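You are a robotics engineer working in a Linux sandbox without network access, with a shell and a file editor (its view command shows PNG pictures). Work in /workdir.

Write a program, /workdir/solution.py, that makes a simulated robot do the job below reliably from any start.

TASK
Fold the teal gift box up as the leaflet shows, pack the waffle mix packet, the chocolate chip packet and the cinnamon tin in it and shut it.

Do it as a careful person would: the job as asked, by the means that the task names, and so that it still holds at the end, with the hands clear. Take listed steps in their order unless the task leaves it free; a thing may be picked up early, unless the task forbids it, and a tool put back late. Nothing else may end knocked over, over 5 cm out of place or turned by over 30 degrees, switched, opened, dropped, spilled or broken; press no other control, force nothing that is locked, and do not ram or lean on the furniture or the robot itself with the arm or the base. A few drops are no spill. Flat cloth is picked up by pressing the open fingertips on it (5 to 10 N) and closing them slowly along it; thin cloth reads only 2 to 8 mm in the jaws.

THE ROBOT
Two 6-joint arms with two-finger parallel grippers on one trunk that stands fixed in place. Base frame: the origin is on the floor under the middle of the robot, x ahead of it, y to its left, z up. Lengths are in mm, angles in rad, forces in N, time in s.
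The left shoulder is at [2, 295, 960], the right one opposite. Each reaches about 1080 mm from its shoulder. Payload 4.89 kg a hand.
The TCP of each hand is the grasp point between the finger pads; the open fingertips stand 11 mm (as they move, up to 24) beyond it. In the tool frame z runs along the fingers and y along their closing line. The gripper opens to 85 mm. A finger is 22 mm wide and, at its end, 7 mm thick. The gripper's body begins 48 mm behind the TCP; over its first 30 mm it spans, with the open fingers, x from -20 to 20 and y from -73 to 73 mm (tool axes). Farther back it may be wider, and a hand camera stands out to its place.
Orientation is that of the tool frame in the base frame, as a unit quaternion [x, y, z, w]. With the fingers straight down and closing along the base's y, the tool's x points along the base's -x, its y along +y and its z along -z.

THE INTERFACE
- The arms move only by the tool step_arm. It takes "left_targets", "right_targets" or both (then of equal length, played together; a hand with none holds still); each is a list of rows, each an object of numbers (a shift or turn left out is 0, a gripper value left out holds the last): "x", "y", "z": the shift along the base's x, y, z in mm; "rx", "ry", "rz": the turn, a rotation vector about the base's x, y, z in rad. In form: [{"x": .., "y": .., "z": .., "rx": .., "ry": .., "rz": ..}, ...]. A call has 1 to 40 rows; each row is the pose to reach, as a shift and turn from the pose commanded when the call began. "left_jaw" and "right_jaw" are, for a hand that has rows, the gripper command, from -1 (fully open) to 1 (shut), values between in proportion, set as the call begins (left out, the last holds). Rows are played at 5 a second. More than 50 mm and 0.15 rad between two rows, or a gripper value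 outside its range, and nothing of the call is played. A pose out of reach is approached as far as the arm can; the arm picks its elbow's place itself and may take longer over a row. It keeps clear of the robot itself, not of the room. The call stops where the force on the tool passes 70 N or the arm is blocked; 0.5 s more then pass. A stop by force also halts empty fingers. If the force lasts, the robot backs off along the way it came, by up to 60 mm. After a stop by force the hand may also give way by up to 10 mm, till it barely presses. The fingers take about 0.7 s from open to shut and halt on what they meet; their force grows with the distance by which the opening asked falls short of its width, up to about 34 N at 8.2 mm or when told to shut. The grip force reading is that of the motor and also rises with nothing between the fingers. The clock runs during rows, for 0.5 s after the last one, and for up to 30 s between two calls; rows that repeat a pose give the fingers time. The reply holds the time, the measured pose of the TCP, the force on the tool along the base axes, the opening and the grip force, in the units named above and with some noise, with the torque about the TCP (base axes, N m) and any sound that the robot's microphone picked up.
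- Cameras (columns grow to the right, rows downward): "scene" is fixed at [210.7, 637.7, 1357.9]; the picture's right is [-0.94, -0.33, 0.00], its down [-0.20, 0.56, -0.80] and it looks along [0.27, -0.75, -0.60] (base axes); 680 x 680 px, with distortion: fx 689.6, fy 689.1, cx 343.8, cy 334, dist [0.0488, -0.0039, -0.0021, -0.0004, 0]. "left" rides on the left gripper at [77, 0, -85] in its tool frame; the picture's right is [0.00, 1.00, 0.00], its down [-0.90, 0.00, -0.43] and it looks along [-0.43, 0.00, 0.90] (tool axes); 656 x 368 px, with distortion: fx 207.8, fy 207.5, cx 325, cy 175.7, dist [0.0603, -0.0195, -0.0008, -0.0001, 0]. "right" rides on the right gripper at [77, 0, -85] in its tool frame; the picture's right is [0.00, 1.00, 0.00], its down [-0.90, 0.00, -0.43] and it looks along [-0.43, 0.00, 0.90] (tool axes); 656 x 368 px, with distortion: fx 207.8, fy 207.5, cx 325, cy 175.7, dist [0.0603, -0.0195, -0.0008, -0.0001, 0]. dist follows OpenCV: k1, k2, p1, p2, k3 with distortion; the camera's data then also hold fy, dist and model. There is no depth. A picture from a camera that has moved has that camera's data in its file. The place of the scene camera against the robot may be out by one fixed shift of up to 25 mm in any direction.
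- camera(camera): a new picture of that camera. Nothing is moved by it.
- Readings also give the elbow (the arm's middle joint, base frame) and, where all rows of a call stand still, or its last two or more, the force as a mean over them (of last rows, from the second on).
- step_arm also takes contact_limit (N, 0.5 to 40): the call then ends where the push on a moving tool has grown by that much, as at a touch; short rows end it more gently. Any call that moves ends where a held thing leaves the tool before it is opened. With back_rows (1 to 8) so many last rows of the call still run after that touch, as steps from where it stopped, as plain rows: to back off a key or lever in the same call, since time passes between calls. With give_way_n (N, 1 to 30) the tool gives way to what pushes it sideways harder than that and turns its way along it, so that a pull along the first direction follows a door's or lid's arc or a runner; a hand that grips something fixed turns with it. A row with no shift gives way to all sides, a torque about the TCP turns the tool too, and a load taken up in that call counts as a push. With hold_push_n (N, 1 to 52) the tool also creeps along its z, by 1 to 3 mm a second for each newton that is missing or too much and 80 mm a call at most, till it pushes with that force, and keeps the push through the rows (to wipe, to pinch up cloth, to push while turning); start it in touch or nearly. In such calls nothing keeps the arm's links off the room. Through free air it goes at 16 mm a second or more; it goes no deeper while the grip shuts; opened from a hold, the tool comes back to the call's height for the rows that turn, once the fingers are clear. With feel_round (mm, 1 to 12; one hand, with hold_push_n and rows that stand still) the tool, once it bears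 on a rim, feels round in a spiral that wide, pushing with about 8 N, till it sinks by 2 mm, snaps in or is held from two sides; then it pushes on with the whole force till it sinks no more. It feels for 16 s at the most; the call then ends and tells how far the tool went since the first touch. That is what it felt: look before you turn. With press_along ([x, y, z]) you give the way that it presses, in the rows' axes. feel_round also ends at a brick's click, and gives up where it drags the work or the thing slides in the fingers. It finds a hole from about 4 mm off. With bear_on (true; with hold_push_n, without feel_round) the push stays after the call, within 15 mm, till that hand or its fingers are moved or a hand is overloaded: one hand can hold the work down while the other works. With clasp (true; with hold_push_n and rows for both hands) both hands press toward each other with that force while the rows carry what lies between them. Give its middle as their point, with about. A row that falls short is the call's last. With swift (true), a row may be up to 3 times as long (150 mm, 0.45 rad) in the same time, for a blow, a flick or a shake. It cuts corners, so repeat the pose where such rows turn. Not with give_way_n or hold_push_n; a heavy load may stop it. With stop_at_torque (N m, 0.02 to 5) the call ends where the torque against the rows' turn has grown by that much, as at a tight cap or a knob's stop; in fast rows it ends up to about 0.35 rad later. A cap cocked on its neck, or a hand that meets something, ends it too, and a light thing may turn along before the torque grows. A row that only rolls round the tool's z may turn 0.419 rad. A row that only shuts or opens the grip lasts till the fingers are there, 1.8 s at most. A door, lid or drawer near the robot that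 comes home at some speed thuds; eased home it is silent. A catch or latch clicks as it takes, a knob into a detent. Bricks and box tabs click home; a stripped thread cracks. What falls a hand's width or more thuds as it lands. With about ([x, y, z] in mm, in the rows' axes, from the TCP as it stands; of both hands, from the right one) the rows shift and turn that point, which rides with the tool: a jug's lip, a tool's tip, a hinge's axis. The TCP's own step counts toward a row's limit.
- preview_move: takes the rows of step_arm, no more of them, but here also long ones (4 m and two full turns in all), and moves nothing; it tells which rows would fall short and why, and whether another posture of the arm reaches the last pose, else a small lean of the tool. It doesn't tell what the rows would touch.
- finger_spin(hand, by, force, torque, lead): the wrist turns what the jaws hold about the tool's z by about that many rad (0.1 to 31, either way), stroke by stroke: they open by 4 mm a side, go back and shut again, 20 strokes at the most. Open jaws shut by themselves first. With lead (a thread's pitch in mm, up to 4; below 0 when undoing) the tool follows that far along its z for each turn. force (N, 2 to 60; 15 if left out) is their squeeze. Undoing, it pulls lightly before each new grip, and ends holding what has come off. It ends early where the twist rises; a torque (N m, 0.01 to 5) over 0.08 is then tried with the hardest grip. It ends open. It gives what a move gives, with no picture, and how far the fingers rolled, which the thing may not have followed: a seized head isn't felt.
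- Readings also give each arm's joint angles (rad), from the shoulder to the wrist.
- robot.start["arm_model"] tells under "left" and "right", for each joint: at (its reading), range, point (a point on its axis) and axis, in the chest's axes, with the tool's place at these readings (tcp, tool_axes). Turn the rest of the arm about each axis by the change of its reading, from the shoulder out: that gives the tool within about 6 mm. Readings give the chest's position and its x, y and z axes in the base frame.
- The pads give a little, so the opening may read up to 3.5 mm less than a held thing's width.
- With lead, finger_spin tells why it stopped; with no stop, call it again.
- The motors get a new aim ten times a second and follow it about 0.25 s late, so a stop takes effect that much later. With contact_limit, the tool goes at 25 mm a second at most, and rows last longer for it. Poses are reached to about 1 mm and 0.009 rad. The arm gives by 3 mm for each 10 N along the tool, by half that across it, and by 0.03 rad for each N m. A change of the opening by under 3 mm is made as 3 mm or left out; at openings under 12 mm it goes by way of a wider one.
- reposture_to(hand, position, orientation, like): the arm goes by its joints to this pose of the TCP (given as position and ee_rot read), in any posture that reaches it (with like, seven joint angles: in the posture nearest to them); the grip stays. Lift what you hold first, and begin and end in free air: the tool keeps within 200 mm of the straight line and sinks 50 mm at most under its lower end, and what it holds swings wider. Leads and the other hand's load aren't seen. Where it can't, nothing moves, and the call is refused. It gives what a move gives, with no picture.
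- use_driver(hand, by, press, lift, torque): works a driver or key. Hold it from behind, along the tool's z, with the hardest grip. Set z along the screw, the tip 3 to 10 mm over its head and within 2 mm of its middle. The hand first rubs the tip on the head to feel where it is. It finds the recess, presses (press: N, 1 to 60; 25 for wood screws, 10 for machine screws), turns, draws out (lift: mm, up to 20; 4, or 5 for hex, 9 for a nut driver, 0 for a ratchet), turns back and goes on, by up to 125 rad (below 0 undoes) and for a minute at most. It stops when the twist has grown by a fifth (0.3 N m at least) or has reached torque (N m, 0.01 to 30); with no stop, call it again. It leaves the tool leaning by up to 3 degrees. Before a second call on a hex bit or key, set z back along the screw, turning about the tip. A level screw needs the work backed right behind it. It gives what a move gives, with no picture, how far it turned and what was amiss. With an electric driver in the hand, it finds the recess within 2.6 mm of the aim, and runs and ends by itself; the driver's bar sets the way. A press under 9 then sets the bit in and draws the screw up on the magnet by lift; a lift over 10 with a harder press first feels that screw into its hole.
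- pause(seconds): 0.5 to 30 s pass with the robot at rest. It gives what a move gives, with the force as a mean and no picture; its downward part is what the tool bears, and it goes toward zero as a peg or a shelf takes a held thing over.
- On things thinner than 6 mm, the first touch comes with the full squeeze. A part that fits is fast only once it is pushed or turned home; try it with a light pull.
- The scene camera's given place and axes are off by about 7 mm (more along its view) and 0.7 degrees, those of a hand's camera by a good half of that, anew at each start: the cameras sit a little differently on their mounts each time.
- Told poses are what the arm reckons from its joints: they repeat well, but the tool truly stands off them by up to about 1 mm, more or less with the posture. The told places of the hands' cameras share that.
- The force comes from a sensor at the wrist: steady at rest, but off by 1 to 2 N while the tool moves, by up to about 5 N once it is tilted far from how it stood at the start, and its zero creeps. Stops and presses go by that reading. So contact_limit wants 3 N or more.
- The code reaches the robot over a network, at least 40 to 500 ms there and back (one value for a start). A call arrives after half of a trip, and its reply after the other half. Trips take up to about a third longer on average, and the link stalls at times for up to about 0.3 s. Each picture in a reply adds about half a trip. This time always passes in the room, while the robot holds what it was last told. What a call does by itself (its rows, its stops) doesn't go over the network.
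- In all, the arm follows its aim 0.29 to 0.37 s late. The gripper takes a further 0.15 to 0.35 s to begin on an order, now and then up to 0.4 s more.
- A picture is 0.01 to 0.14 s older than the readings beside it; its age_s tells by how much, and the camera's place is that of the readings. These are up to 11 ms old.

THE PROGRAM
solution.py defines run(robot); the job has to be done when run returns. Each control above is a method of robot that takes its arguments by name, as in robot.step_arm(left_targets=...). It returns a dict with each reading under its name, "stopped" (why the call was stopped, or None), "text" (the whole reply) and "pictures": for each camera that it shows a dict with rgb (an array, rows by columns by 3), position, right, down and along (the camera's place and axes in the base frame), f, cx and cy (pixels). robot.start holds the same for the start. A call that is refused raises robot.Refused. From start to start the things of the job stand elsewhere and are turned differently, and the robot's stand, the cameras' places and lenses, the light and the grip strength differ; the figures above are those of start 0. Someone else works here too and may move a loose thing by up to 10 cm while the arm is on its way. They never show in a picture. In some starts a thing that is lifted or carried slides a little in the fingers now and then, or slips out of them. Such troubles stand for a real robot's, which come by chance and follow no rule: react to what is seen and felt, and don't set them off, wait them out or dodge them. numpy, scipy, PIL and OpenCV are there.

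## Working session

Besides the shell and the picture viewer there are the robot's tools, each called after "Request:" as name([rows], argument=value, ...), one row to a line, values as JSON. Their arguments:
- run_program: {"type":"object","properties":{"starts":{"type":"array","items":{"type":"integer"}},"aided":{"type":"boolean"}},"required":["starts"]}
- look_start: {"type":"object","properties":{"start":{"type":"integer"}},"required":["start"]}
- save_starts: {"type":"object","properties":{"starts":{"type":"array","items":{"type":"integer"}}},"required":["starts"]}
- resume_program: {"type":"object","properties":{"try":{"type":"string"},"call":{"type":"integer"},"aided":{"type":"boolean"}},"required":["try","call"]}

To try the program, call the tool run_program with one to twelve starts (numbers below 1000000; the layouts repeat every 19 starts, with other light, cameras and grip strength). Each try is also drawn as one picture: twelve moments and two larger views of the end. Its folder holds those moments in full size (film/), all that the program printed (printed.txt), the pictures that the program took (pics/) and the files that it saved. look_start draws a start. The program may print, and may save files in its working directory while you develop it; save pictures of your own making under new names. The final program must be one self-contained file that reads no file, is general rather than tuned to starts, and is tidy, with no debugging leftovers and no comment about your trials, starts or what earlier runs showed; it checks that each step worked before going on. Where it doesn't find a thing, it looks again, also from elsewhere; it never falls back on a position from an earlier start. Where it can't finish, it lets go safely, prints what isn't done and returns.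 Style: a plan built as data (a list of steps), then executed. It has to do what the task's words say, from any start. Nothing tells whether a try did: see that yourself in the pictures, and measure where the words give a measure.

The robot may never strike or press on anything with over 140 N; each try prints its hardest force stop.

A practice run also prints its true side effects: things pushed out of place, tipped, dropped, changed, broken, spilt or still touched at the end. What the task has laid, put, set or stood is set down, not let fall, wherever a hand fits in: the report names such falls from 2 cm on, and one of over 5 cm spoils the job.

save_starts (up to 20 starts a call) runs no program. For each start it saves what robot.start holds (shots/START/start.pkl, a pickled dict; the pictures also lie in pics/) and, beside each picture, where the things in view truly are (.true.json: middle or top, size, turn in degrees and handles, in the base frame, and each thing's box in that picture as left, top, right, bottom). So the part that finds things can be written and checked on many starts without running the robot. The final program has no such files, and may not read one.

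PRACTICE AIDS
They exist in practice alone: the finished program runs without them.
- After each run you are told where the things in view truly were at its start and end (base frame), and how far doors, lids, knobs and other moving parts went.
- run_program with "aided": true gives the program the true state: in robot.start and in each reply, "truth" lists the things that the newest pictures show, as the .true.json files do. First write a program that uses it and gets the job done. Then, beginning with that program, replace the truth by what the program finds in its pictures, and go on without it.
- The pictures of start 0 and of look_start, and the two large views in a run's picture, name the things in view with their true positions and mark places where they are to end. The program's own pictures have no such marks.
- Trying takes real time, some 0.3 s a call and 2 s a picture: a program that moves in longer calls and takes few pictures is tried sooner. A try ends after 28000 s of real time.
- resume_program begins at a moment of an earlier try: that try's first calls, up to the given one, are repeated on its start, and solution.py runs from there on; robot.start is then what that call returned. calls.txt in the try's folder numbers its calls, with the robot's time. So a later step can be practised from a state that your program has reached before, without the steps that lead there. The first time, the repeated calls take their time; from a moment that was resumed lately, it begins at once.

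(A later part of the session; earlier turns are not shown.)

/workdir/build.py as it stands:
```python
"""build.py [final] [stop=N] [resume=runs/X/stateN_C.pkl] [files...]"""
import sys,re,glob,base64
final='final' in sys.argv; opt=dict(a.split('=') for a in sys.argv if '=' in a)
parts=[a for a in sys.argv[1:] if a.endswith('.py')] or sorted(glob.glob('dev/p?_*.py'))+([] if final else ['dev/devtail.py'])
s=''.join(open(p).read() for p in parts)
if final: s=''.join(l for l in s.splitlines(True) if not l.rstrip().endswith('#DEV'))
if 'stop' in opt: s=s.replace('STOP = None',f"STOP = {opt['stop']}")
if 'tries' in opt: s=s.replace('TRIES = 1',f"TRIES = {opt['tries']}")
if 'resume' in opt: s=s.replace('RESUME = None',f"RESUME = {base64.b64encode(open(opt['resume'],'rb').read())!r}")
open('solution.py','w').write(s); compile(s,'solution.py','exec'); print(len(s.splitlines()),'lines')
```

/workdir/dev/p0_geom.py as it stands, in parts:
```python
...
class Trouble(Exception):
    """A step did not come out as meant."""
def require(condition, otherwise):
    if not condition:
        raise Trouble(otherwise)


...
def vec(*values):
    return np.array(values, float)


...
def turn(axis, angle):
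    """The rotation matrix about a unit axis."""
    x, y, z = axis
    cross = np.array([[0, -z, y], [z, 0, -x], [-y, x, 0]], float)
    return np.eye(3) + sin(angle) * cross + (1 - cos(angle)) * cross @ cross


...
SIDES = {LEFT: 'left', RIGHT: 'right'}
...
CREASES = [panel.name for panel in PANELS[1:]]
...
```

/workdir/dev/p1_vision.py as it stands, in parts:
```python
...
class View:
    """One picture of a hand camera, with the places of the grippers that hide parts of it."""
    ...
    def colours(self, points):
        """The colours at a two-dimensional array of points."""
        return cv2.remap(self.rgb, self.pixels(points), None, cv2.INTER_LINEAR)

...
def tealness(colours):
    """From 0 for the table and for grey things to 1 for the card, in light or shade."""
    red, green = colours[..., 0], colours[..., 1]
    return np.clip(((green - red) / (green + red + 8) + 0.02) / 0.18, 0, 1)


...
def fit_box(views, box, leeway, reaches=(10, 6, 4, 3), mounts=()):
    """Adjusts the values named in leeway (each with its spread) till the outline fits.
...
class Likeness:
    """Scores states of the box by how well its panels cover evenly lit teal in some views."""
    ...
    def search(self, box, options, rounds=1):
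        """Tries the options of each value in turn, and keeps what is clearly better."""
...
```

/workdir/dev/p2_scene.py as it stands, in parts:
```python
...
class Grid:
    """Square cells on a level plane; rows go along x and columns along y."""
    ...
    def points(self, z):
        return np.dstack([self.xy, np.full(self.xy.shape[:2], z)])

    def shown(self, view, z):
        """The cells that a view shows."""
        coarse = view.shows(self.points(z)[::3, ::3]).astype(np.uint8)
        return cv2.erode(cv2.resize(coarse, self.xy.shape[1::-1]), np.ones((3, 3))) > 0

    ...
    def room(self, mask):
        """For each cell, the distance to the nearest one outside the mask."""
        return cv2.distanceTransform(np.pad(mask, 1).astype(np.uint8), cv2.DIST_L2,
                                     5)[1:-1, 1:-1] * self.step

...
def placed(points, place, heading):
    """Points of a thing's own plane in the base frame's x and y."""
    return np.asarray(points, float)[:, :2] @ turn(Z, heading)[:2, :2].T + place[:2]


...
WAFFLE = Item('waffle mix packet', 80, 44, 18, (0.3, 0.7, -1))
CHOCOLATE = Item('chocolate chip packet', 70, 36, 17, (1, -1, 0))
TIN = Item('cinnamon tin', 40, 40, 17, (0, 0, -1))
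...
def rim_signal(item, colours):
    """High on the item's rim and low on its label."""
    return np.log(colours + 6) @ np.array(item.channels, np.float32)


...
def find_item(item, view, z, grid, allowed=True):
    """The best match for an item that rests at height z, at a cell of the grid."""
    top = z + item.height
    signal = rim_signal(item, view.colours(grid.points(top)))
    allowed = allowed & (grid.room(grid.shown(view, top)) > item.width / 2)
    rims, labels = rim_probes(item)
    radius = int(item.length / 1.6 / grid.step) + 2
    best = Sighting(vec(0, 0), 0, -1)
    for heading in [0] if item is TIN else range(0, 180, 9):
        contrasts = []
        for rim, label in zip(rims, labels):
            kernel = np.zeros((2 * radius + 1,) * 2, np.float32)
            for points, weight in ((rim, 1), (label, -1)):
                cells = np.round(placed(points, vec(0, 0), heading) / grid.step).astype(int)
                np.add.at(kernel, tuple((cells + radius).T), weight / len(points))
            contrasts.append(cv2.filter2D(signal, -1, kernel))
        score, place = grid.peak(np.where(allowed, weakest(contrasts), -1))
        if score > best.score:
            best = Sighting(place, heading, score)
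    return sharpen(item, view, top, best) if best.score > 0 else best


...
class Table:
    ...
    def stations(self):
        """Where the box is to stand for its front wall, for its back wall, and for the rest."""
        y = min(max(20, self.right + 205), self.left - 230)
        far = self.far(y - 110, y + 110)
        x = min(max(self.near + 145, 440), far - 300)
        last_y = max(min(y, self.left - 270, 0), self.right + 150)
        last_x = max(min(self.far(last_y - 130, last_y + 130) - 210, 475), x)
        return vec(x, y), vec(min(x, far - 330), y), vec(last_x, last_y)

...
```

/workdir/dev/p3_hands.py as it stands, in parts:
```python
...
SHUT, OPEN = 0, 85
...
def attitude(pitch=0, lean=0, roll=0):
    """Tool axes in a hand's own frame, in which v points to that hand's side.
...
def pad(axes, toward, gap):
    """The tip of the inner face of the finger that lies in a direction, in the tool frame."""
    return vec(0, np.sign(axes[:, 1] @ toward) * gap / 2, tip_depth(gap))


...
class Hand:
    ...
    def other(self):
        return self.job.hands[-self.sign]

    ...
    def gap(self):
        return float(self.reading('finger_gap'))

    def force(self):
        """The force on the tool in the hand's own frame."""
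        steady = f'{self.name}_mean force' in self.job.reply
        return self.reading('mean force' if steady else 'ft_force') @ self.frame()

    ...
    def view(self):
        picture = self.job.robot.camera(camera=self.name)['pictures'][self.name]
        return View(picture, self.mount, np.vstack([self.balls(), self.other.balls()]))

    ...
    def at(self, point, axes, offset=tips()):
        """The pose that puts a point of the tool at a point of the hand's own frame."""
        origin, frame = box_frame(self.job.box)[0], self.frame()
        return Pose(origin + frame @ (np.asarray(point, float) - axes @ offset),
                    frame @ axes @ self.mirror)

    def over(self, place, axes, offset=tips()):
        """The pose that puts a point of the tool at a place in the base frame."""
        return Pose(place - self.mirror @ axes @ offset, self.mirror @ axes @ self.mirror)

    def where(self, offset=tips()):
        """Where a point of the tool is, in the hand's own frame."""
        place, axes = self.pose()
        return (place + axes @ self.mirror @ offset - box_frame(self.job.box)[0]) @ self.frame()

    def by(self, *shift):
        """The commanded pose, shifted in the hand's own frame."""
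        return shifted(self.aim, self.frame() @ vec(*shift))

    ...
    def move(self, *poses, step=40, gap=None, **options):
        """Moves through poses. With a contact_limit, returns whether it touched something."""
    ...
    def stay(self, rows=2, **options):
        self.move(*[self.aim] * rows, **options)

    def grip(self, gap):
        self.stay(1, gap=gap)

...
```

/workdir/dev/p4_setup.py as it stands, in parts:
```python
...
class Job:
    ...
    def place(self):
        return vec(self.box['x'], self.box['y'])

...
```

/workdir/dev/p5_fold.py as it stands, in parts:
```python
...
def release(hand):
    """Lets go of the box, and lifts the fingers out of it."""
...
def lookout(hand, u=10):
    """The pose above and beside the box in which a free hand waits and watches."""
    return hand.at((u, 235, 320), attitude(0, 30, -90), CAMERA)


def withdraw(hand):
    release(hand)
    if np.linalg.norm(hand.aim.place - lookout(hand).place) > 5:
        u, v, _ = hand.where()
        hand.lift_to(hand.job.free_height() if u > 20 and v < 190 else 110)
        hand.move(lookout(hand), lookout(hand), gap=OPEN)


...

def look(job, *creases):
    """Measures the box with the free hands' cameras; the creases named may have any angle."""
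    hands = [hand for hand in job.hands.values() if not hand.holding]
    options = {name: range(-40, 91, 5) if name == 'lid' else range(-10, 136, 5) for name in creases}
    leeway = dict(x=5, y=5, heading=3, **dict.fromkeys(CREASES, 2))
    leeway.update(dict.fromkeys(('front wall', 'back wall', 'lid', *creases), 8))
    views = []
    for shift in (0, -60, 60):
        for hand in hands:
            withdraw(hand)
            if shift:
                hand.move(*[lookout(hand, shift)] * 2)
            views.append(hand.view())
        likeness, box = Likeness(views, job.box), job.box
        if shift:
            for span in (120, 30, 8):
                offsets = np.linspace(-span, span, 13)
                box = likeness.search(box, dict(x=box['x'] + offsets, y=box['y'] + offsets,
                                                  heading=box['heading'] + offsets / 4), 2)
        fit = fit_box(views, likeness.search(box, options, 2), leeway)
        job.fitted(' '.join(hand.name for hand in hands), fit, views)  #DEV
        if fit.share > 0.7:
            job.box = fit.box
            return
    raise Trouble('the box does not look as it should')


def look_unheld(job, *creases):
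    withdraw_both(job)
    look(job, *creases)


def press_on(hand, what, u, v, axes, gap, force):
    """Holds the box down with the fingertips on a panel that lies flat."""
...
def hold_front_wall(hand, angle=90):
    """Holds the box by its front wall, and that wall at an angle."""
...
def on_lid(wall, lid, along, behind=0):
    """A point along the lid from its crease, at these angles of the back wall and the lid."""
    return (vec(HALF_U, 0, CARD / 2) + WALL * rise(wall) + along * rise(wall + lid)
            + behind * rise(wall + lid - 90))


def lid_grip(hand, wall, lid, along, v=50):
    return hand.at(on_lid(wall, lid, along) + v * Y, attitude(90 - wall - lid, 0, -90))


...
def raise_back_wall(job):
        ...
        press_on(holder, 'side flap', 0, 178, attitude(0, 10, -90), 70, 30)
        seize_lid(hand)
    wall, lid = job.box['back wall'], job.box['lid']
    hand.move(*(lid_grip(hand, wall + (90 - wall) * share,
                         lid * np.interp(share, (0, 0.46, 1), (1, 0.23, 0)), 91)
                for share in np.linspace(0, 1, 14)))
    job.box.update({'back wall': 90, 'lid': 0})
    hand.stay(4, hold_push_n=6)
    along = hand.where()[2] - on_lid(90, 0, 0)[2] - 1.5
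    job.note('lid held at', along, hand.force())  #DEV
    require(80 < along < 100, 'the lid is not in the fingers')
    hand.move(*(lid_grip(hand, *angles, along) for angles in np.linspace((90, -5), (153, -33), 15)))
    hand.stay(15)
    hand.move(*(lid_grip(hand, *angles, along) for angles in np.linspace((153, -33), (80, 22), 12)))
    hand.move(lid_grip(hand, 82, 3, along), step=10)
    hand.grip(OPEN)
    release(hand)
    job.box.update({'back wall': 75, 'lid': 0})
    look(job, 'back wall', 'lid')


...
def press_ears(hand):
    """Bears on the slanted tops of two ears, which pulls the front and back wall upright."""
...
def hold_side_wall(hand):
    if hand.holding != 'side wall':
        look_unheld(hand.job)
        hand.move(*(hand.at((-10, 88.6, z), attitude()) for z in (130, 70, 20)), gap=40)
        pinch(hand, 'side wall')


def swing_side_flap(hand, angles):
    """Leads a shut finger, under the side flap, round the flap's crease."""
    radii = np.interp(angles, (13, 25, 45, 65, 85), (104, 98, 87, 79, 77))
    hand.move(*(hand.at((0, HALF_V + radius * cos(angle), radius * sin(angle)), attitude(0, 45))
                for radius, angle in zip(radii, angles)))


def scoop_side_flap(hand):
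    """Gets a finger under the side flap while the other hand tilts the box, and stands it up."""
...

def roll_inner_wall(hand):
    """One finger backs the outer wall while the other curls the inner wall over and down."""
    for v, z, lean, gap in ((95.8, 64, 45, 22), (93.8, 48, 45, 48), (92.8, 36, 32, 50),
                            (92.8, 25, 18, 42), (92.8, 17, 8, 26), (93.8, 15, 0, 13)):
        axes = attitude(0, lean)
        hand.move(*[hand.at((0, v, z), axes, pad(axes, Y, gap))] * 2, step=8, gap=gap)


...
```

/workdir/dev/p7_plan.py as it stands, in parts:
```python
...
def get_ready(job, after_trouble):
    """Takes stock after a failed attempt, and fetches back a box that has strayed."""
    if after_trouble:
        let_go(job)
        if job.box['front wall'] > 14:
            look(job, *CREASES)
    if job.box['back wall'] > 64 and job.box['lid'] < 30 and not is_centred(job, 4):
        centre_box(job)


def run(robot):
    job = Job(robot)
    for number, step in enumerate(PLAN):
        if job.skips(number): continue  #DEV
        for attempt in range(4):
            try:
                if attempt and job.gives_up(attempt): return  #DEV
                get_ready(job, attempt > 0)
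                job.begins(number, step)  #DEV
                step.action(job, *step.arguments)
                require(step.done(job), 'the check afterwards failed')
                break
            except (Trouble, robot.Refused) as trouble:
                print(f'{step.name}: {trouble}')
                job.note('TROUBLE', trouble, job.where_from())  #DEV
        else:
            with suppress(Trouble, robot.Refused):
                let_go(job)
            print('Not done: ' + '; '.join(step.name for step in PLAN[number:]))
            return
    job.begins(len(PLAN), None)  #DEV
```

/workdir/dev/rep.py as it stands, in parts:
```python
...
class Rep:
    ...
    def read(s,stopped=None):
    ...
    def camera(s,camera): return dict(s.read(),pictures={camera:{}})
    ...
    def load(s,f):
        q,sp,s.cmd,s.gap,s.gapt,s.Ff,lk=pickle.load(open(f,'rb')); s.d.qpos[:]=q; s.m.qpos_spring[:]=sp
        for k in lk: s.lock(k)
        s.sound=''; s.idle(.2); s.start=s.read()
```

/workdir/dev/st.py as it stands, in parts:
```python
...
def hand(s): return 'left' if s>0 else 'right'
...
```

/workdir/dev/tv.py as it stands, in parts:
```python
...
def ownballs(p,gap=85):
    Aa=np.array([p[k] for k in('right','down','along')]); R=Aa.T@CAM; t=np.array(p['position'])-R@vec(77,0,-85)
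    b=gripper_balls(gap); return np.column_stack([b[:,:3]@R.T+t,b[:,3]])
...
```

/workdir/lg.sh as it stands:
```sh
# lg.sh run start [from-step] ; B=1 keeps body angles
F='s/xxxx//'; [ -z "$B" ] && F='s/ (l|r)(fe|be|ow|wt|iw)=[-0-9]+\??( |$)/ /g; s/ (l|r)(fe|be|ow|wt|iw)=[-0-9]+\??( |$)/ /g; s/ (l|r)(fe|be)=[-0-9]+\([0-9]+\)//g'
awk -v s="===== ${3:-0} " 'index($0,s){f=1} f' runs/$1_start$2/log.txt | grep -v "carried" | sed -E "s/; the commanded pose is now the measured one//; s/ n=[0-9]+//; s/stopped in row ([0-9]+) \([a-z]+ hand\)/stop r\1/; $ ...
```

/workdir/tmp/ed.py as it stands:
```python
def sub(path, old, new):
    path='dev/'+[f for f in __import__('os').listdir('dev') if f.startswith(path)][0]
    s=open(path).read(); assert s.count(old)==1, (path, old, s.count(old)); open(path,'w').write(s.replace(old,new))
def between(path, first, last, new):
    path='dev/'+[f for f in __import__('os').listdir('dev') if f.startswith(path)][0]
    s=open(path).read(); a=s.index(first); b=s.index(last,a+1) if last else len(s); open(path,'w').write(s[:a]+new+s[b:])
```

```bash
cd /workdir; W=200 sh lg.sh 056 60 15 | head -24; W=200 sh lg.sh 056 72 13 | head -24; grep -c "MOVED" runs/056_start*/log.txt | tr '\n' ' '; for s in 60 67 68 70 71 72 74; do grep -hE "packed|pressed \[" runs/056_start$s/log.txt | cut -d' ' -f2- | sed 's/mix packet//;s/chip packet//;s/packed //; s/  */ /g' | tr '\n' ';'; echo; done
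```

```text
[389] ===== 15 fold the left wing t 764 real 1551
[392] LOOK left right [472.8 1.2 -2.3] err [-0.2 0.2 -0.3] 0.94 fw=89? bw=91? lid=-6(-3) rfe=86? rwt=88(86) riw=90(94)
[397] pinched lid 1.9 25.5 [-0.2 -0.3 -0.4]
[404] LOOK left [472.8 1.1 -2.7] err [-0.2 0.1 -0.7] 0.87 fw=89 bw=90 llw=13(90) row=86(90) riw=90(94)
[404] TROUBLE the check afterwards failed require:22
[410] LOOK left right [472.4 1.7 -2.6] err [-0.6 0.7 -0.6] 0.87 fw=89? bw=90? llw=90 rwt=92(86) riw=88(94)
[411] ===== 15 fold the left wing t 806 real 1672
[413] LOOK left right [472.5 1.7 -2.6] err [-0.5 0.7 -0.6] 0.87 fw=89? bw=90? llw=91 rwt=92(86) riw=88(94)
[418] pinched lid 1.9 25.4 [-0.4 -0.5 0.5]
[425] LOOK left [475. 2.3 -3. ] err [-0. -0.7 -0. ] 0.87 fw=89 bw=91 llw=13(94) row=87(90) rwt=92(86) riw=88(94)
[425] TROUBLE the check afterwards failed require:22
[431] LOOK left right [474.6 3.1 -3.2] err [-0.4 0.1 -0.2] 0.89 fw=89? bw=91? liw=89(92) llw=96 rwt=99(86) riw=88(94)
[432] ===== 15 fold the left wing t 860 real 1802
[434] LOOK left right [474.6 3. -3.2] err [-0.4 0. -0.2] 0.88 fw=89? bw=91? liw=89(92) llw=96 rwt=99(86) riw=88(94)
[439] pinched lid 1.9 25.5 [ 0.1 -0.4 0.4]
[446] LOOK left [475.5 2.4 -3.5] err [ 0.5 -0.6 -0.5] 0.89 fw=89 bw=90 llw=91(95) rwt=99(86) riw=88(94)
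[447] ===== 16 fold the right wing t 903 real 1900
[453] LOOK left right [475.3 3. -3.5] err [-0.7 0. -0.5] 0.87 fw=89? bw=90? liw=89(92) llw=91(95) rwt=99(86) riw=87(94)
[458] pinched lid 1.9 25.6 [ 1. 1.3 -0. ]
[465] LOOK right [476.5 2.9 -3.4] err [-1.5 0.9 -0.4] 0.99 fw=89 bw=90 liw=89(92) llw=92(95) rwt=99(86) rlw=89(93)
[466] ===== 17 fold the tuck flap t 944 real 2002
[472] pinched lid 1.9 25.6 [ 1.3 1.2 -0.7]
[479] LOOK left [479.6 2.3 -3.8] err [-0.4 -0.7 0.2] 0.94 fw=89 bw=89 lid=-2 tf=54 lwt=86 liw=89(92) llw=92(95) rwt=99(86) riw=87(94) rlw=89(93)
[480] ===== 18 shut the lid t 971 real 2089
[301] ===== 13 pack the chocolate chip packet t 569 real 1228
[307] saw choc [ 624.5 -271. ] 129 score 0.53 err [-1.5 3. ] 0 tilt 0
[310] TROUBLE a finger met the chocolate chip packet pack:1743 > pick:1157 > require:22
[316] LOOK left right [481.8 -6. 0.4] err [-0.2 1. 0.4] 0.94 fw=89? bw=91? lid=-4(-1) tf=-4 lwt=95(88) liw=90(93) rwt=90(86) riw=89(94)
[317] ===== 13 pack the chocolate chip packet t 595 real 1288
[323] saw choc [ 623. -209.5] 129 score 0.71 err [-1. 0.5] 1 tilt 0
[328] saw choc [ 626. -212.5] 128 score 0.46 err [ 2. -2.5] 0 tilt 0
[332] gripped chocolate chip packet right -129 36.0 20.3
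[336] LOOK left [481.6 -6.3 0.3] err [-0.4 0.7 0.3] 0.98 fw=89 bw=90 lid=-4(-1) tf=-3 lwt=95? row=86(90) rwt=90(86) riw=89(94)
[340] down [-0.1 27.9 8.9] [-0.2 0.6 -0.4] True
[349] saw choc [485.4 -62.3] 2 score 0.41 err [-0.6 -0.3] 2 tilt 0
[349] packed chocolate chip packet [ 3.5 -56. ] 0.4
[350] ===== 14 pack the cinnamon tin t 670 real 1373
[356] saw cinn [ 703. -236.] 0 score 0.78 err [-1. 0.] 9 tilt 0
[360] gripped cinnamon tin right -30 40.0 19.9
[364] LOOK left [484.1 -8.2 0.4] err [ 0.1 -0.2 0.4] 0.97 fw=89 bw=90 lid=-3 tf=-4 lwt=95(88) row=85(90) rwt=90(86) riw=89(94)
[368] down [-0.2 4.3 8.5] [-0.5 0.9 -0.7] True
[373] saw cinn [484.6 -10.7] 0 score 0.87 err [-0.4 1.3] 39 tilt 0
[373] packed cinnamon tin [ 0.5 -2.5] 0.9
[374] ===== 15 fold the left wing t 712 real 1432
[377] LOOK left right [484.3 -7.8 0.5] err [0.3 0.2 0.5] 0.92 fw=89? bw=91? lid=-4(-1) tf=-4 lwt=95(88) liw=90(93) row=86(90) rwt=90(86) riw=89(94)
[382] pinched lid 2.8 15.9 [-1.2 0.7 -0.2]
[389] LOOK left [487. -7.3 0. ] err [-1. -0.3 0. ] 0.99 fw=90 bw=90 tf=-4 lwt=95(88) llw=90 row=86(90) rwt=90(86) riw=89(94)
[390] ===== 16 fold the right wing t 746 real 1537
runs/056_start60/log.txt:0 runs/056_start67/log.txt:0 runs/056_start68/log.txt:0 runs/056_start70/log.txt:0 runs/056_start71/log.txt:0 runs/056_start72/log.txt:0 runs/056_start74/log.txt:1 runs/056_start82/log.txt:0 ears pressed [ 0.4 88.9 45.2];waffle [ 0. 50.] 0.5;chocolate [ 1. -54.] 0.6;cinnamon tin [ 1.9 -2.4] 1.1;pressed [-32.7 29.8 56.9] [-0.1 0.4 2.4];
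ears pressed [ 0.1 89. 45.4];waffle [ 3.5 51.2] 0.5;chocolate [ 2.1 -85.4] 0.4;cinnamon tin [ 1.4 -2.9] 0.8;pressed [-32.9 29.7 57. ] [-0.7 -0.8 3.9];
ears pressed [ 0.8 88.7 44.9];waffle [ 3.5 51.1] 0.5;chocolate [-43.5 -66.1] 0.3;cinnamon tin [ 0.5 -2.5] 1.1;pressed [-31.2 30.1 56.6] [-0.2 1.1 4.3];
ears pressed [ 0.4 89.5 46.1];waffle [-0.6 53. ] 0.6;chocolate [ 4. -56.4] 0.5;cinnamon tin [ 1. -2.] 1.0;pressed [-32. 30. 56.5] [-0.6 0.4 4. ];
ears pressed [ 0.8 88.7 44.2];waffle [ 4. 51.1] 0.5;chocolate [ 2.5 -54.5] 0.4;cinnamon tin [ 0.5 -3. ] 1.2;pressed [-31.9 30.5 56.1] [-0.7 1.7 2.7];
ears pressed [ 0.8 89.1 46.3];waffle [ 7.9 53.7] 0.5;chocolate [ 3.5 -56. ] 0.4;cinnamon tin [ 0.5 -2.5] 0.9;pressed [-30.8 29.6 55.6] [ 1.6 -0.8 9.6];
ears pressed [ 0.2 88.7 46. ];waffle [ 8.4 52.8] 0.5;chocolate [ 1.5 -56. ] 0.3;cinnamon tin [-0.5 -2.5] 1.2;pressed [-31.9 30.1 56.6] [-0.3 0.5 2.5];
```

```bash
cd /workdir; grep -B14 MOVED runs/056_start74/log.txt | cut -c1-170 | grep -v carried; grep "^\[.*\] z " runs/056_start74/log.txt | cut -c1-100; for s in 60 67 68 70 71 72 74; do echo $s $(sed -n '/===== 4/,/===== 5/p' runs/056_start$s/log.txt | grep -E "pinched|held at|# right|LOOK right" | head -5 | sed -E 's/^\[[0-9]+\]//; s/LOOK.*err[^]]*\]//; s/ (tf|lfe|rfe|fw|n)=[^ ]*//g; s/pinched front wall//' | tr '\n' ';'); done
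```

```text
[130]   lift 20.4 0.5 [-4.3  0.6  0.7]
[131]   lift 32.4 0.4 [-4.9  1.8  0.7]
[132]   lift 44.4 1.4 [-3.8  0.6  1.4]
[133]   lift 56.4 1.7 [-2.8  0.8  2.4]
[140] LOOK right [423.3  18.8  -0.2] err [-0.7 -1.2 -0.2] n=211 0.99 fw=75 lfe=-0
[141] ===== 4 raise the back wall t 276 real 493
[146] LOOK left right [423.6  19.5  -0.3] err [-0.4 -0.5 -0.3] n=599 0.98 fw=75 lfe=-2 rfe=-3
[149] pinched front wall 2.1 30.8 [-0.1 -0.   0.8]
[168] lid held at 88.4 [3.6 1.6 5.6]
[178] LOOK right [390.5  17.8  -0.5] err [-0.5 -1.2  0.5] n=242 0.88 fw=75? bw=81 lid=4? lfe=-3 lbe=-0(-6) rfe=-3?
[179]   # left stopped in row 3 (left hand): the held thing left the tool; the commanded pose is now the measured one [ -2.3 179.4  68.1] F [0.4 0.1 0.3]
[184] LOOK left right [390.3  18.7  -0.6] err [ 0.3 -0.3 -0.6] n=534 0.91 fw=75? bw=80? lid=6(2) lfe=-4 lbe=-2(-6) rfe=-4 rbe=-3(-6)
[187] pinched front wall 2.1 30.3 [0.8 0.2 1.4]
[191] LOOK left [474.3  -0.5  -0.1] err [-0.7  0.5 -0.1] n=186 0.91 fw=91 bw=79 lid=5(2) lfe=-4 rfe=-4 rbe=-3(-6)
[192] !!!!! MOVED gift box leaflet [2. 1. 0.]
[30] z 739.8 table 252.0 -316.0 312.0 [420.  20.] [390.  20.] [475.   0.] [-1.9  4.1 -0.9  0.6  0.1 
60 1.9 25.9 [0.1 1.3 0.2]; lid held at 88.7 [ 2. -0.5 4.8]; # right [-42.3 49.4 108.9] F [-5. 0.3 12. ]; 0.87 bw=82 lbe=0(-8); 1.9 25.9 [-0.6 -0.1 0.9];
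67 2.0 29.7 [-0.8 0.1 1.4]; lid held at 88.5 [ 2.6 -0.2 4.7]; # right [-43.1 48.2 109.5] F [-4.4 -0.6 18.7]; # right [-42.6 48.4 107. ] F [-4. -2. 15.4]; 0.84 bw=81 lid=4? lbe=-0(-8);
68 2.0 20.6 [-0.1 -0.5 1.3]; lid held at 88.2 [ 1.9 -0.2 5.1]; # right [-43. 49. 109.1] F [-6.1 0.5 14. ]; 0.86 bw=82? lid=3? lbe=-0(-8); 2.0 21.2 [-0.2 0.1 1. ];
70 2.0 20.1 [-0. -0.7 1.6]; lid held at 88.4 [2.3 0.1 5.2]; # right [-41.9 49.2 108.7] F [-4. -3.9 13.4]; 0.88 bw=82 lbe=-0(-7); 2.0 20.5 [-1.2 -0.3 0.8];
71 1.9 18.1 [-0.3 0.5 1.1]; lid held at 88.0 [ 2.1 -0.6 4.8]; # right [-43.3 48.5 108.3] F [-6.9 -3.6 12.8]; 0.86 bw=82 lbe=0(-8); 1.9 17.7 [-1. -0. 0.5];
72 2.0 15.1 [-0.1 0. 0.2]; lid held at 87.7 [2.7 0.5 4.8]; # right [-42.2 48.9 108.8] F [-5.6 0.2 12.9]; # right [-41.7 49.2 108.1] F [-5.2 -0.1 12.1]; 0.98 bw=65? lid=20?;
74 2.1 30.8 [-0.1 -0. 0.8]; lid held at 88.4 [3.6 1.6 5.6]; 0.88 bw=81 lid=4? lbe=-0(-6); 2.1 30.3 [0.8 0.2 1.4];
```

```bash
cd /workdir; cp dev/p5_fold.py tmp/p5_keep.py; cat > tmp/e1.py <<'EOF'
exec(open('tmp/ed.py').read())
between('p5','''    hand.move(*(lid_grip(hand, *angles, along) for angles in np.linspace((90, -5), (153, -33), 15)))''','''    hand.grip(OPEN)
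    release(hand)''','''    def pk(a):
        job.robot.camera(camera='scene'); job.robot.camera(camera='left'); job.robot.camera(camera='right'); T = job.robot.truth
        job.note(a, *[f"{n}={T[n]['now']:.0f}" + ('' if n in job.robot.fresh else '?') for n in ('back wall', 'lid', 'tuck flap', 'left back ear') if n in T], hand.gap(), hand.force(), hand.where())
    A = np.linspace((90, -5), (153, -33), 15)
    for a in (A[:5], A[5:10], A[10:]):
        hand.move(*(lid_grip(hand, *angles, along) for angles in a)); pk(a[-1])
    hand.stay(15); pk('dwelt')
    A = np.linspace((153, -33), (80, 22), 12)
    for a in (A[:4], A[4:7], A[7:10], A[10:]):
        hand.move(*(lid_grip(hand, *angles, along) for angles in a)); pk(a[-1])
    hand.move(lid_grip(hand, 82, 3, along), step=10); pk('end')
''')
EOF
python3 tmp/e1.py; python3 build.py stop=5 resume=runs/056_start82/state4_130.pkl; cp tmp/p5_keep.py dev/p5_fold.py
```

```text
2075 lines
```

Request:
resume_program(try="056_start82", call=130, aided=true)

```text
start 82: the program ran to its end; ended at 360 s after 84 calls; force stops 0; side effects: gift front is still touched; picture: runs/057_start82/film.png
truly, at the start (base frame, mm): teal gift box middle [395.0, -176.0, 741.0], turned -90.0 degrees; waffle mix packet middle [533.0, 128.0, 749.0], turned 156.0 degrees; teal gift box inside top [399.0, -176.0, 742.0], turned -90.0 degrees; chocolate chip packet middle [508.0, -382.0, 748.0], turned 142.0 degrees; cinnamon tin middle [699.0, -372.0, 748.0], turned 18.0 degrees; teal gift box left lid wing middle [566.0, -73.0, 741.0], turned to 0.0 degrees (shut 90.0, open 0.0); teal gift box left back ear middle [479.0, -63.0, 741.0], turned to 0.0 degrees (shut 90.0, open 0.0); tomato slice middle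 [530.0, 241.0, 752.0], turned -87.0 degrees; gift box leaflet middle [770.0, -116.0, 873.0], turned -89.0 degrees; teal gift box left inner wall middle [396.0, 6.0, 741.0], turned to 0.0 degrees (shut 90.0, open 0.0); teal gift box left wall top middle [396.0, -25.0, 741.0], turned to 0.0 degrees (shut 90.0, open 0.0); teal gift box right inner wall middle [395.0, -358.0, 741.0], turned to 0.0 degrees (shut 90.0, open 0.0); sausage patty middle [447.0, 241.0, 753.0], turned -87.0 degrees; teal gift box left outer wall middle [395.0, -56.0, 741.0], turned to -0.0 degrees (shut 90.0, open 0.0); teal gift box right back ear middle [478.0, -290.0, 741.0], turned to 0.0 degrees (shut 90.0, open 0.0); teal gift box right wall top middle [395.0, -328.0, 741.0], turned to 0.0 degrees (shut 90.0, open 0.0)
truly, at the end (base frame, mm): teal gift box middle [471.0, -62.0, 741.0], turned -90.0 degrees; teal gift box inside top [475.0, -62.0, 742.0], turned -90.0 degrees; chocolate chip packet middle [554.0, -376.0, 748.0], turned 180.0 degrees; cinnamon tin middle [699.0, -372.0, 748.0], turned 18.0 degrees; teal gift box front wall middle [415.0, -61.0, 770.0], turned to 89.9 degrees (shut 90.0, open 0.0); teal gift box right front ear middle [414.0, -174.0, 769.0], turned to -2.3 degrees (shut 90.0, open 0.0); teal gift box right outer wall middle [470.0, -182.0, 741.0], turned to 0.2 degrees (shut 90.0, open 0.0); teal gift box right wall top middle [470.0, -213.0, 741.0], turned to 0.0 degrees (shut 90.0, open 0.0); teal gift box back wall middle [540.0, -62.0, 767.0], turned to 62.8 degrees (shut 90.0, open 0.0); teal gift box right back ear middle [539.0, -175.0, 765.0], turned to 0.2 degrees (shut 90.0, open 0.0); teal gift box right inner wall middle [470.0, -244.0,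 742.0], turned to -0.0 degrees (shut 90.0, open 0.0); teal gift box lid middle [558.0, -62.0, 847.0], turned to 22.8 degrees (shut 90.0, open 0.0); teal gift box right lid wing middle [558.0, -166.0, 849.0], turned to 0.0 degrees (shut 90.0, open 0.0); teal gift box left front ear middle [415.0, 52.0, 769.0], turned to -2.9 degrees (shut 90.0, open 0.0); teal gift box tuck flap middle [567.0, -62.0, 927.0], turned to -4.8 degrees (shut 90.0, open 0.0); teal gift box left outer wall middle [472.0, 58.0, 741.0], turned to 0.0 degrees (shut 90.0, open 0.0)
truly, parts that move: teal gift box left lid wing turns from 90 (shut) to 0 (open) degrees: 0 at the start, 0 to 1 on the way, 1 at the end; teal gift box left back ear turns from 90 (shut) to 0 (open) degrees: 0 at the start, 0 to 2.4 on the way, 1.2 at the end; teal gift box left inner wall turns from 90 (shut) to 0 (open) degrees: 0 at the start, -0.1 to 2.8 on the way, 0.4 at the end; teal gift box left wall top turns from 90 (shut) to 0 (open) degrees: 0 at the start, -0.4 to 3.2 on the way, -0.4 at the end; teal gift box right inner wall turns from 90 (shut) to 0 (open) degrees: 0 at the start, 0 to 0 on the way, -0 at the end; teal gift box left outer wall turns from 90 (shut) to 0 (open) degrees: -0 at the start, -4 to 5.9 on the way, 0 at the end; teal gift box right back ear turns from 90 (shut) to 0 (open) degrees: 0 at the start, 0 to 0.2 on the way, 0.2 at the end; teal gift box right wall top turns from 90 (shut) to 0 (open) degrees: 0 at the start, 0 to 0 on the way, 0 at the end
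```

```bash
cd /workdir; sed -n '/lid held/,$p' runs/057_start82/log.txt | cut -c1-170
```

```text
[158] lid held at 87.7 [ 2.3 -0.7  4.8]
[162] [108. -13.] back wall=8? lid=8 tuck flap=-7 left back ear=1 4.0 [ 2.4 -0.9  6.5] [ 30.   49.8 146.9]
[163]   # right  [ -9.8  48.8 134.2] F [-0.9 -2.9 13.5]
[166] [130.5 -23. ] back wall=8? lid=8 tuck flap=-10 left back ear=1 5.1 [-0.9 -2.9 13.5] [ -9.8  48.8 134.2]
[167]   # right  [-42.7  48.9 108.2] F [-5.7 -1.5 14.5]
[170] [153. -33.] back wall=8? lid=22 tuck flap=-19 left back ear=1 7.6 [-5.7 -1.5 14.5] [-42.7  48.9 108.2]
[171]   # right  [-42.3  48.9 108. ] F [-5.2 -1.3 13.9]
[174] dwelt back wall=8? lid=22 tuck flap=-19 left back ear=1 8.0 [-5.2 -1.3 13.9] [-42.3  48.9 108. ]
[178] [133.1 -18. ] back wall=8? lid=12 tuck flap=-11 left back ear=1 5.5 [ 0.6 -1.5  5.8] [-23.4  49.4 124.9]
[182] [113.2  -3. ] back wall=8? lid=10 tuck flap=-5 left back ear=1 3.6 [-0.1 -2.   4.5] [  1.1  49.6 137.6]
[186] [93.3 12. ] back wall=8? lid=14 tuck flap=0 left back ear=1 2.9 [ 0.4 -1.4  4.5] [ 28.   49.4 145.2]
[190] [80. 22.] back wall=8? lid=24 tuck flap=0 left back ear=1 2.5 [-0.1 -1.6  4.3] [ 46.8  49.7 145.9]
[194] end back wall=8? lid=11 tuck flap=-3 left back ear=1 2.9 [ 1.2 -1.1  4. ] [ 71.1  49.5 147.7]
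[200] LOOK right [351.  -23.2  -0.3] err [ 0.  -2.2 -0.3] n=249 0.98 fw=75 bw=66? lid=20? tf=-1(-5) lfe=-2 rfe=-3?
[201]   # left stopped in row 3 (left hand): the held thing left the tool; the commanded pose is now the measured one [ -1.7 177.4  63.4] F [ 0.2  1.3 -0.3]
[206] LOOK left right [350.2 -21.7  -0.3] err [-0.8 -0.7 -0.3] n=537 0.97 fw=75? bw=64? lid=23 tf=-3 lfe=-3 rfe=-3
[209] pinched front wall 2.1 14.6 [0.7 0.4 0.4]
[213] LOOK left [470.5 -61.1  -0.3] err [-0.5  0.9 -0.3] n=198 0.97 fw=90 bw=63 lid=22 tf=-3 lfe=-3 rfe=-3
[214] ===== 5 bring the box between the hands t 360 real 254
```

```bash
cd /workdir; cat > tmp/e1.py <<'EOF'
exec(open('tmp/ed.py').read())
between('p5','''    along = hand.where()[2] - on_lid(90, 0, 0)[2] - 1.5''','''    hand.move(*(lid_grip(hand, *angles, along) for angles in np.linspace((153, -33), (80, 22), 12)))''','''    along = hand.where()[2] - on_lid(90, 0, 0)[2] + 1
    job.note('lid held at', along, hand.force())  #DEV
    require(82 < along < 102, 'the lid is not in the fingers')
    # With the lid drawn taut, a twist backward makes its crease buckle toward the floor panel.
    hand.move(*(lid_grip(hand, 90, 0, along + 2, twist) for twist in (0, 6, 12, 18, 18)))
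    job.note('twisted', hand.gap(), hand.force())  #DEV
    job.peek('twisted', hand)  #DEV
    hand.move(*(lid_grip(hand, wall, lid, along, twist)
                for wall, lid, twist in np.linspace((96, -15, 14), (151, -33, 6), 14)))
    job.note('swept', hand.gap(), hand.force())  #DEV
    hand.stay(15)
    job.peek('swept', hand)  #DEV
''')
sub('p5','''np.linspace((153, -33), (80, 22), 12)))''','''np.linspace((151, -33), (80, 22), 12)))''')
sub('p5','''def lid_grip(hand, wall, lid, along, v=50):
    return hand.at(on_lid(wall, lid, along) + v * Y, attitude(90 - wall - lid, 0, -90))''','''def lid_grip(hand, wall, lid, along, twist=0):
    return hand.at(on_lid(wall, lid, along) + 50 * Y, attitude(90 - wall - lid + twist, 0, -90))''')
sub('p2','''vec(min(x, far - 330), y)''','''vec(min(x, max(far - 345, 348)), y)''')
EOF
python3 tmp/e1.py; grep -n "lid_grip(" dev/p*.py | grep -c .; python3 build.py stop=5 resume=runs/056_start82/state4_130.pkl
```

```text
10
2075 lines
```

Request:
resume_program(try="056_start82", call=130, aided=true)

```text
start 82: the program ran to its end; ended at 354 s after 56 calls; force stops 0; side effects: gift front is still touched; picture: runs/058_start82/film.png
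truly, at the start (base frame, mm): teal gift box middle [395.0, -176.0, 741.0], turned -90.0 degrees; waffle mix packet middle [533.0, 128.0, 749.0], turned 156.0 degrees; teal gift box inside top [399.0, -176.0, 742.0], turned -90.0 degrees; chocolate chip packet middle [508.0, -382.0, 748.0], turned 142.0 degrees; cinnamon tin middle [699.0, -372.0, 748.0], turned 18.0 degrees; teal gift box left lid wing middle [566.0, -73.0, 741.0], turned to 0.0 degrees (shut 90.0, open 0.0); teal gift box left back ear middle [479.0, -63.0, 741.0], turned to 0.0 degrees (shut 90.0, open 0.0); tomato slice middle [530.0, 241.0, 752.0], turned -87.0 degrees; gift box leaflet middle [770.0, -116.0, 873.0], turned -89.0 degrees; teal gift box left inner wall middle [396.0, 6.0, 741.0], turned to 0.0 degrees (shut 90.0, open 0.0); teal gift box left wall top middle [396.0, -25.0, 741.0], turned to 0.0 degrees (shut 90.0, open 0.0); teal gift box right inner wall middle [395.0, -358.0, 741.0], turned to 0.0 degrees (shut 90.0, open 0.0); sausage patty middle [447.0, 241.0, 753.0], turned -87.0 degrees; teal gift box left outer wall middle [395.0, -56.0, 741.0], turned to -0.0 degrees (shut 90.0, open 0.0); teal gift box right back ear middle [478.0, -290.0, 741.0], turned to 0.0 degrees (shut 90.0, open 0.0); teal gift box right wall top middle [395.0, -328.0, 741.0], turned to 0.0 degrees (shut 90.0, open 0.0)
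truly, at the end (base frame, mm): teal gift box middle [470.0, -62.0, 742.0], turned -90.0 degrees; teal gift box inside top [474.0, -62.0, 743.0], turned -90.0 degrees; chocolate chip packet middle [554.0, -376.0, 748.0], turned 180.0 degrees; cinnamon tin middle [699.0, -372.0, 748.0], turned 18.0 degrees; teal gift box front wall middle [414.0, -62.0, 772.0], turned to 89.3 degrees (shut 90.0, open 0.0); teal gift box right front ear middle [413.0, -175.0, 771.0], turned to -2.3 degrees (shut 90.0, open 0.0); teal gift box right outer wall middle [470.0, -182.0, 743.0], turned to 0.2 degrees (shut 90.0, open 0.0); teal gift box right wall top middle [470.0, -214.0, 743.0], turned to 0.0 degrees (shut 90.0, open 0.0); teal gift box back wall middle [531.0, -62.0, 770.0], turned to 80.2 degrees (shut 90.0, open 0.0); teal gift box right back ear middle [533.0, -175.0, 769.0], turned to -3.9 degrees (shut 90.0, open 0.0); teal gift box right inner wall middle [470.0, -244.0, 743.0], turned to -0.0 degrees (shut 90.0, open 0.0); teal gift box lid middle [545.0, -62.0, 853.0], turned to 2.3 degrees (shut 90.0, open 0.0); teal gift box right lid wing middle [545.0, -166.0, 855.0], turned to 0.0 degrees (shut 90.0, open 0.0); teal gift box left front ear middle [413.0, 51.0, 770.0], turned to -2.9 degrees (shut 90.0, open 0.0); teal gift box tuck flap middle [556.0, -61.0, 933.0], turned to -0.5 degrees (shut 90.0, open 0.0); teal gift box left lid wing middle [544.0, 43.0, 854.0], turned to 1.1 degrees (shut 90.0, open 0.0)
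truly, parts that move: teal gift box left lid wing turns from 90 (shut) to 0 (open) degrees: 0 at the start, 0 to 1.1 on the way, 1.1 at the end; teal gift box left back ear turns from 90 (shut) to 0 (open) degrees: 0 at the start, -16.8 to 2.4 on the way, -3.9 at the end; teal gift box left inner wall turns from 90 (shut) to 0 (open) degrees: 0 at the start, 0 to 2.9 on the way, 0.3 at the end; teal gift box left wall top turns from 90 (shut) to 0 (open) degrees: 0 at the start, -0.3 to 3.2 on the way, -0.3 at the end; teal gift box right inner wall turns from 90 (shut) to 0 (open) degrees: 0 at the start, 0 to 0 on the way, -0 at the end; teal gift box left outer wall turns from 90 (shut) to 0 (open) degrees: -0 at the start, -5 to 6 on the way, 0.5 at the end; teal gift box right back ear turns from 90 (shut) to 0 (open) degrees: 0 at the start, -3.9 to 0.2 on the way, -3.9 at the end; teal gift box right wall top turns from 90 (shut) to 0 (open) degrees: 0 at the start, 0 to 0 on the way, 0 at the end
```

```bash
cd /workdir; sed -n '/lid held/,$p' runs/058_start82/log.txt | cut -c1-170
```

```text
[158] lid held at 90.5 [ 3.  -0.9  5. ]
[159] twisted 4.4 [ 2.6 -0.1 -1.8]
[161] peek twisted [-1.  0. -1.] lid=-22 tf=-8 low=-5 [ 2.6 -0.1 -1.8]
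[162]   # right  [-39.   48.9 112.4] F [-2.8 -0.6 12.8]
[162] swept 4.0 [-2.8 -0.6 12.8]
[165] peek swept [-1.  0. -1.] lid=-30 tf=-7 lbe=-17 [-0.8 -2.2  9.3]
[172] LOOK right [346.9 -24.9  -0.6] err [-0.1 -2.9  0.4] n=232 0.94 fw=74? bw=81 lid=3? lfe=-3 lbe=-0(-4)
[173]   # left stopped in row 3 (left hand): the held thing left the tool; the commanded pose is now the measured one [ -0.5 179.4  54.9] F [-0.   1.1 -1.3]
[178] LOOK left right [346.7 -23.5  -0.7] err [-0.3 -1.5  0.3] n=529 0.94 fw=74? bw=81? lid=4 lfe=-3 lbe=-2 rfe=-3 rbe=-3
[181] pinched front wall 2.1 14.5 [0.4 0.3 1.4]
[185] LOOK left [469.9 -60.3   0.2] err [-0.1  1.7  0.2] tilt 1 n=194 0.96 fw=90 bw=79 lid=3 lfe=-3 rfe=-3 rbe=-3
[186] ===== 5 bring the box between the hands t 353 real 218
```

```bash
cd /workdir
cat > tmp/e1.py <<'EOF'
exec(open('tmp/ed.py').read())
sub('p5','''    job.note('twisted', hand.gap(), hand.force())  #DEV
    job.peek('twisted', hand)  #DEV
''','')
sub('p5','''    job.peek('swept', hand)  #DEV
''','')
between('p5','def look(job, *creases):','def look_unheld','''def loose_creases(job):
    """The creases that no locked side wall holds in place."""
    locked = [SIDES[side] for side in job.latched] + (['front', 'back'] if job.latched else [])
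    return [name for name in CREASES if 'lid' in name or name.split()[0] not in locked]


def look(job, *creases):
    """Measures the box with the free hands' cameras; the creases named may have any angle.

    If the box isn't as expected, it looks again from elsewhere and searches more widely.
    """
    hands = [hand for hand in job.hands.values() if not hand.holding]
    views = []
    for shift in (0, -60, 60):
        for hand in hands:
            withdraw(hand)
            if shift:
                hand.move(*[lookout(hand, shift)] * 2)
            views.append(hand.view())
        likeness, box = Likeness(views, job.box), job.box
        if shift:
            creases = loose_creases(job)
            for span in (120, 30, 8):
                offsets = np.linspace(-span, span, 13)
                box = likeness.search(box, dict(x=box['x'] + offsets, y=box['y'] + offsets,
                                                heading=box['heading'] + offsets / 4), 2)
        options = {name: range(-40, 91, 5) if name == 'lid' else range(-10, 136, 5)
                   for name in creases}
        leeway = dict(x=5, y=5, heading=3, **dict.fromkeys(CREASES, 2))
        leeway.update(dict.fromkeys(('front wall', 'back wall', 'lid', *creases), 8))
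        fit = fit_box(views, likeness.search(box, options, 2), leeway)
        job.fitted(' '.join(hand.name for hand in hands), fit, views)  #DEV
        if fit.share > 0.7:
            job.box = fit.box
            return
    raise Trouble('the box does not look as it should')


''')
between('p5','def roll_inner_wall(hand):',None,'''def stand_side_flap(hand):
    """Stands a side flap upright, with the front and back wall held square beside it."""
    holder, first = hand.other, not hand.job.latched
    if first:
        hold_front_wall(holder)
    else:
        hold_side_wall(holder)
    scoop_side_flap(hand)
    if first:
        swing_side_flap(hand, np.linspace(83, 25, 7))
        hand.move(hand.at((0, 191, 25), attitude(0, 45)))
        release(holder)
        press_ears(holder)
        swing_side_flap(hand, np.linspace(20, 83, 12))


def astride_wall(hand, stages, step=8):
    """Moves the outer fingertip to each v and z in turn, with the hand's lean and opening."""
    for v, z, lean, gap in stages:
        axes = attitude(0, lean)
        hand.move(*[hand.at((0, v, z), axes, pad(axes, Y, gap))] * 2, step=step, gap=gap)


def curl_inner_wall(hand):
    """One finger backs the outer wall while the other bends the inner wall over."""
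    stand_side_flap(hand)
    astride_wall(hand, [(95.8, 64, 45, 22), (93.8, 48, 45, 48)])


def catch_inner_wall(hand):
    """Takes a side wall that is curled over, but has not locked, between the fingers again."""
    job = hand.job
    if job.latched:
        hold_side_wall(hand.other)
    elif job.box[f'{hand.name} outer wall'] < 80:
        press_ears(hand.other)
    astride_wall(hand, [(190, 110, 45, 75), (160, 25, 45, 75)], 40)
    astride_wall(hand, [(120, 30, 45, 75), (93.8, 42, 45, 75), (93.8, 44, 45, 48)])


def press_wall_home(hand):
    """Pushes the doubled wall down with the palm, lightly pinched, till both tabs click."""
    job, slanted = hand.job, attitude(-43)
    hand.move(hand.at((10, 89, 22), attitude(-15)), hand.at((28, 89, 26), slanted))
    hand.grip(5)
    if hand.other.holding == 'ears':
        release(hand.other)
    if FAIL: FAIL.pop(); press_on(hand.other, 'side flap', 0, 178, attitude(0, 25, -90), 70, 30); hand.grip(40); hand.move(hand.at((10, 89, 30), attitude(-15)), hand.at((-10, 89, 110), attitude())); return False  #DEV
    hand.move(hand.at((28, 89, 11), slanted), step=1.5, contact_limit=9)
    for _ in range(14):
        if job.clicks >= 2 or hand.force()[2] > 50:
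            break
        hand.move(hand.by(0, 0, -1.6))
    job.note('home', job.clicks, hand.where(), hand.force())  #DEV
    hand.move(hand.by(0, 0, 4))
    if job.clicks < 2 and not hand.other.holding:     # a loose wall clings to the fingers
        press_on(hand.other, 'side flap', 0, 178, attitude(0, 25, -90), 70, 30)
    hand.grip(40)
    hand.move(hand.at((10, 89, 30), attitude(-15)), hand.at((-10, 89, 110), attitude()))


def fold_side_wall(job, side):
    hand = job.hands[side]
    outer, top, inner = (f'{hand.name} {part}' for part in ('outer wall', 'wall top', 'inner wall'))
    if job.box[top] + job.box[inner] < 45:
        job.clicks = 0
        curl_inner_wall(hand)
    else:
        catch_inner_wall(hand)
    astride_wall(hand, [(92.8, 36, 32, 50), (92.8, 25, 18, 42), (92.8, 17, 8, 26), (93.8, 15, 0, 13)])
    press_wall_home(hand)
    if job.clicks >= 2:
        job.latched.add(side)
        job.box.update({outer: 90, top: 88, inner: 92, 'front wall': 88, 'back wall': 88})
    else:
        job.box.update({outer: 52, top: 33, inner: 73})     # as it springs open
    look(job, 'lid', *([] if side in job.latched else [outer, top, inner]))
FAIL = []  #DEV
''')
sub('p7','''            look(job, *CREASES)''','''            look(job, *loose_creases(job))''')
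sub('p7','''                step.action(job, *step.arguments)
''','''                if not (attempt and step.done(job)):
                    step.action(job, *step.arguments)
''')
sub('p2','''    signal = rim_signal(item, view.colours(grid.points(top)))
    allowed = allowed & (grid.room(grid.shown(view, top)) > item.width / 2)
''','''    colours = view.colours(grid.points(top))
    signal = rim_signal(item, colours)
    allowed = (allowed & (grid.room(grid.shown(view, top)) > item.width / 2)
               & (grid.room(tealness(cv2.blur(colours, (3, 3))) < 0.9) > item.width / 2 - 7))
''')
EOF
python3 tmp/e1.py; cat > tmp/inbox.py <<'EOF'
import sys,re; exec(open('dev/tv.py').read())
ims=[]
for d in sys.argv[1:]:
    log=open(d+'/log.txt').read(); st=pickle.load(open(sorted(glob.glob(d+'/state15_*.pkl'))[0],'rb'))[2]
    for it,goal in((WAFFLE,51),(CHOCOLATE,-55),(TIN,-4)):
        m=re.findall(r'\[(\d+)\] saw %s (.*)\n\[\d+\] packed'%it.name[:4],log)[-1]; n=int(m[0])
        fs=sorted(f for f in glob.glob(d+'/pics/*.json') if 'scene' not in f and 'true' not in f)
        b=st['box']; place=placed([(0,goal)],vec(b['x'],b['y']),b['heading'])[0]
        f=[f for f in fs if int(f.split('/')[-1].split('_')[0])<=n+OFF][-1] if (OFF:=0)==0 else 0
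        p=json.load(open(f)); p['rgb']=cv2.imread(f[:-5]+'.png')[...,::-1]; side=1 if 'left' in f else -1
        v=View(p,st['hands'][side][0],ownballs(p)); g=Grid(place-105,place+105,2)
        s=find_item(it,v,b['z']+1,g,np.linalg.norm(g.xy-place,axis=-1)<45)
        print(d[-7:],it.name[:4],f.split('/')[-1],((s.place-vec(b['x'],b['y']))@turn(Z,b['heading'])[:2,:2]),round(s.heading),round(s.score,2),'|',m[1][-45:])
        if it is CHOCOLATE: ims.append(cv2.resize(v.colours(Grid(place-70,place+70,.5).points(b['z']+18))[::-1,::-1,::-1].astype(np.uint8),(280,280)))
cv2.imwrite('tmp/m.png',np.hstack(ims))
EOF
ls runs/056_start67/pics | tail -8; python3 tmp/inbox.py runs/056_start6[078] runs/056_start74 runs/053_start66
```

```text
526_scene.json
526_scene.png
530_left.json
530_left.png
531_right.json
531_right.png
532_scene.json
532_scene.png
start60 waff 317_right.json [-472.8  -19. ] 0 -1 |  51.9] -2 score 0.51 err [-0.8 -1.1] 0 tilt 0
start60 choc 357_right.json [-472.8  -19. ] 0 -1 |  -51.9] 0 score 0.58 err [-0.6  1.1] 2 tilt 0
start60 cinn 386_right.json [11.3 39.5] 0 -0.64 | 1  -2.1] 0 score 1.07 err [0.1 1.9] 82 tilt 0
start67 waff 342_right.json [-480.7  -27.2] 0 -1 | 1  53.5] -1 score 0.47 err [0.1 0.5] 3 tilt 0
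start67 choc 383_right.json [-480.7  -27.2] 0 -1 | 4.7] -2 score 0.38 err [ -3.8 -30.7] 2 tilt 0
start67 cinn 404_right.json [-480.7  -27.2] 0 -1 |   -1.8] 0 score 0.82 err [-0.3  1.2] 5 tilt 0
start68 waff 269_right.json [-486.3   12.7] 0 -1 |   40.2] 1 score 0.47 err [ 0.3 -0.8] 2 tilt 0
start68 choc 310_right.json [-486.3   12.7] 0 -1 | 4] 94 score 0.28 err [-50.  -10.4] -88 tilt 0
start68 cinn 338_left.json [-486.3   12.7] 0 -1 | -16.9] 0 score 1.10 err [-0.3  1.1] 11 tilt 0
start74 waff 315_right.json [-485.6   -9.2] 0 -1 | 56.8] 172 score 0.47 err [-0.7 -0.2] 0 tilt 0
start74 choc 356_right.json [-485.6   -9.2] 0 -1 |  -51.8] 0 score 0.27 err [-2.9 -1.8] 0 tilt 0
start74 cinn 385_right.json [10.4 33.2] 0 -0.38 | -0.9] 0 score 1.20 err [-0.9  0.1] -67 tilt 0
start66 waff 294_right.json [-474.3   83.4] 0 -1 |   -5.4] 2 score 0.43 err [-1.5  0.6] 2 tilt 0
start66 choc 335_right.json [-474.3   83.4] 0 -1 | 44.1] 4 score 0.33 err [  0.5 -31.1] 0 tilt 0
start66 cinn 363_left.json [-474.3   83.4] 0 -1 | 2 -61.2] 0 score 1.07 err [0.2 0.8] -1 tilt 0
```

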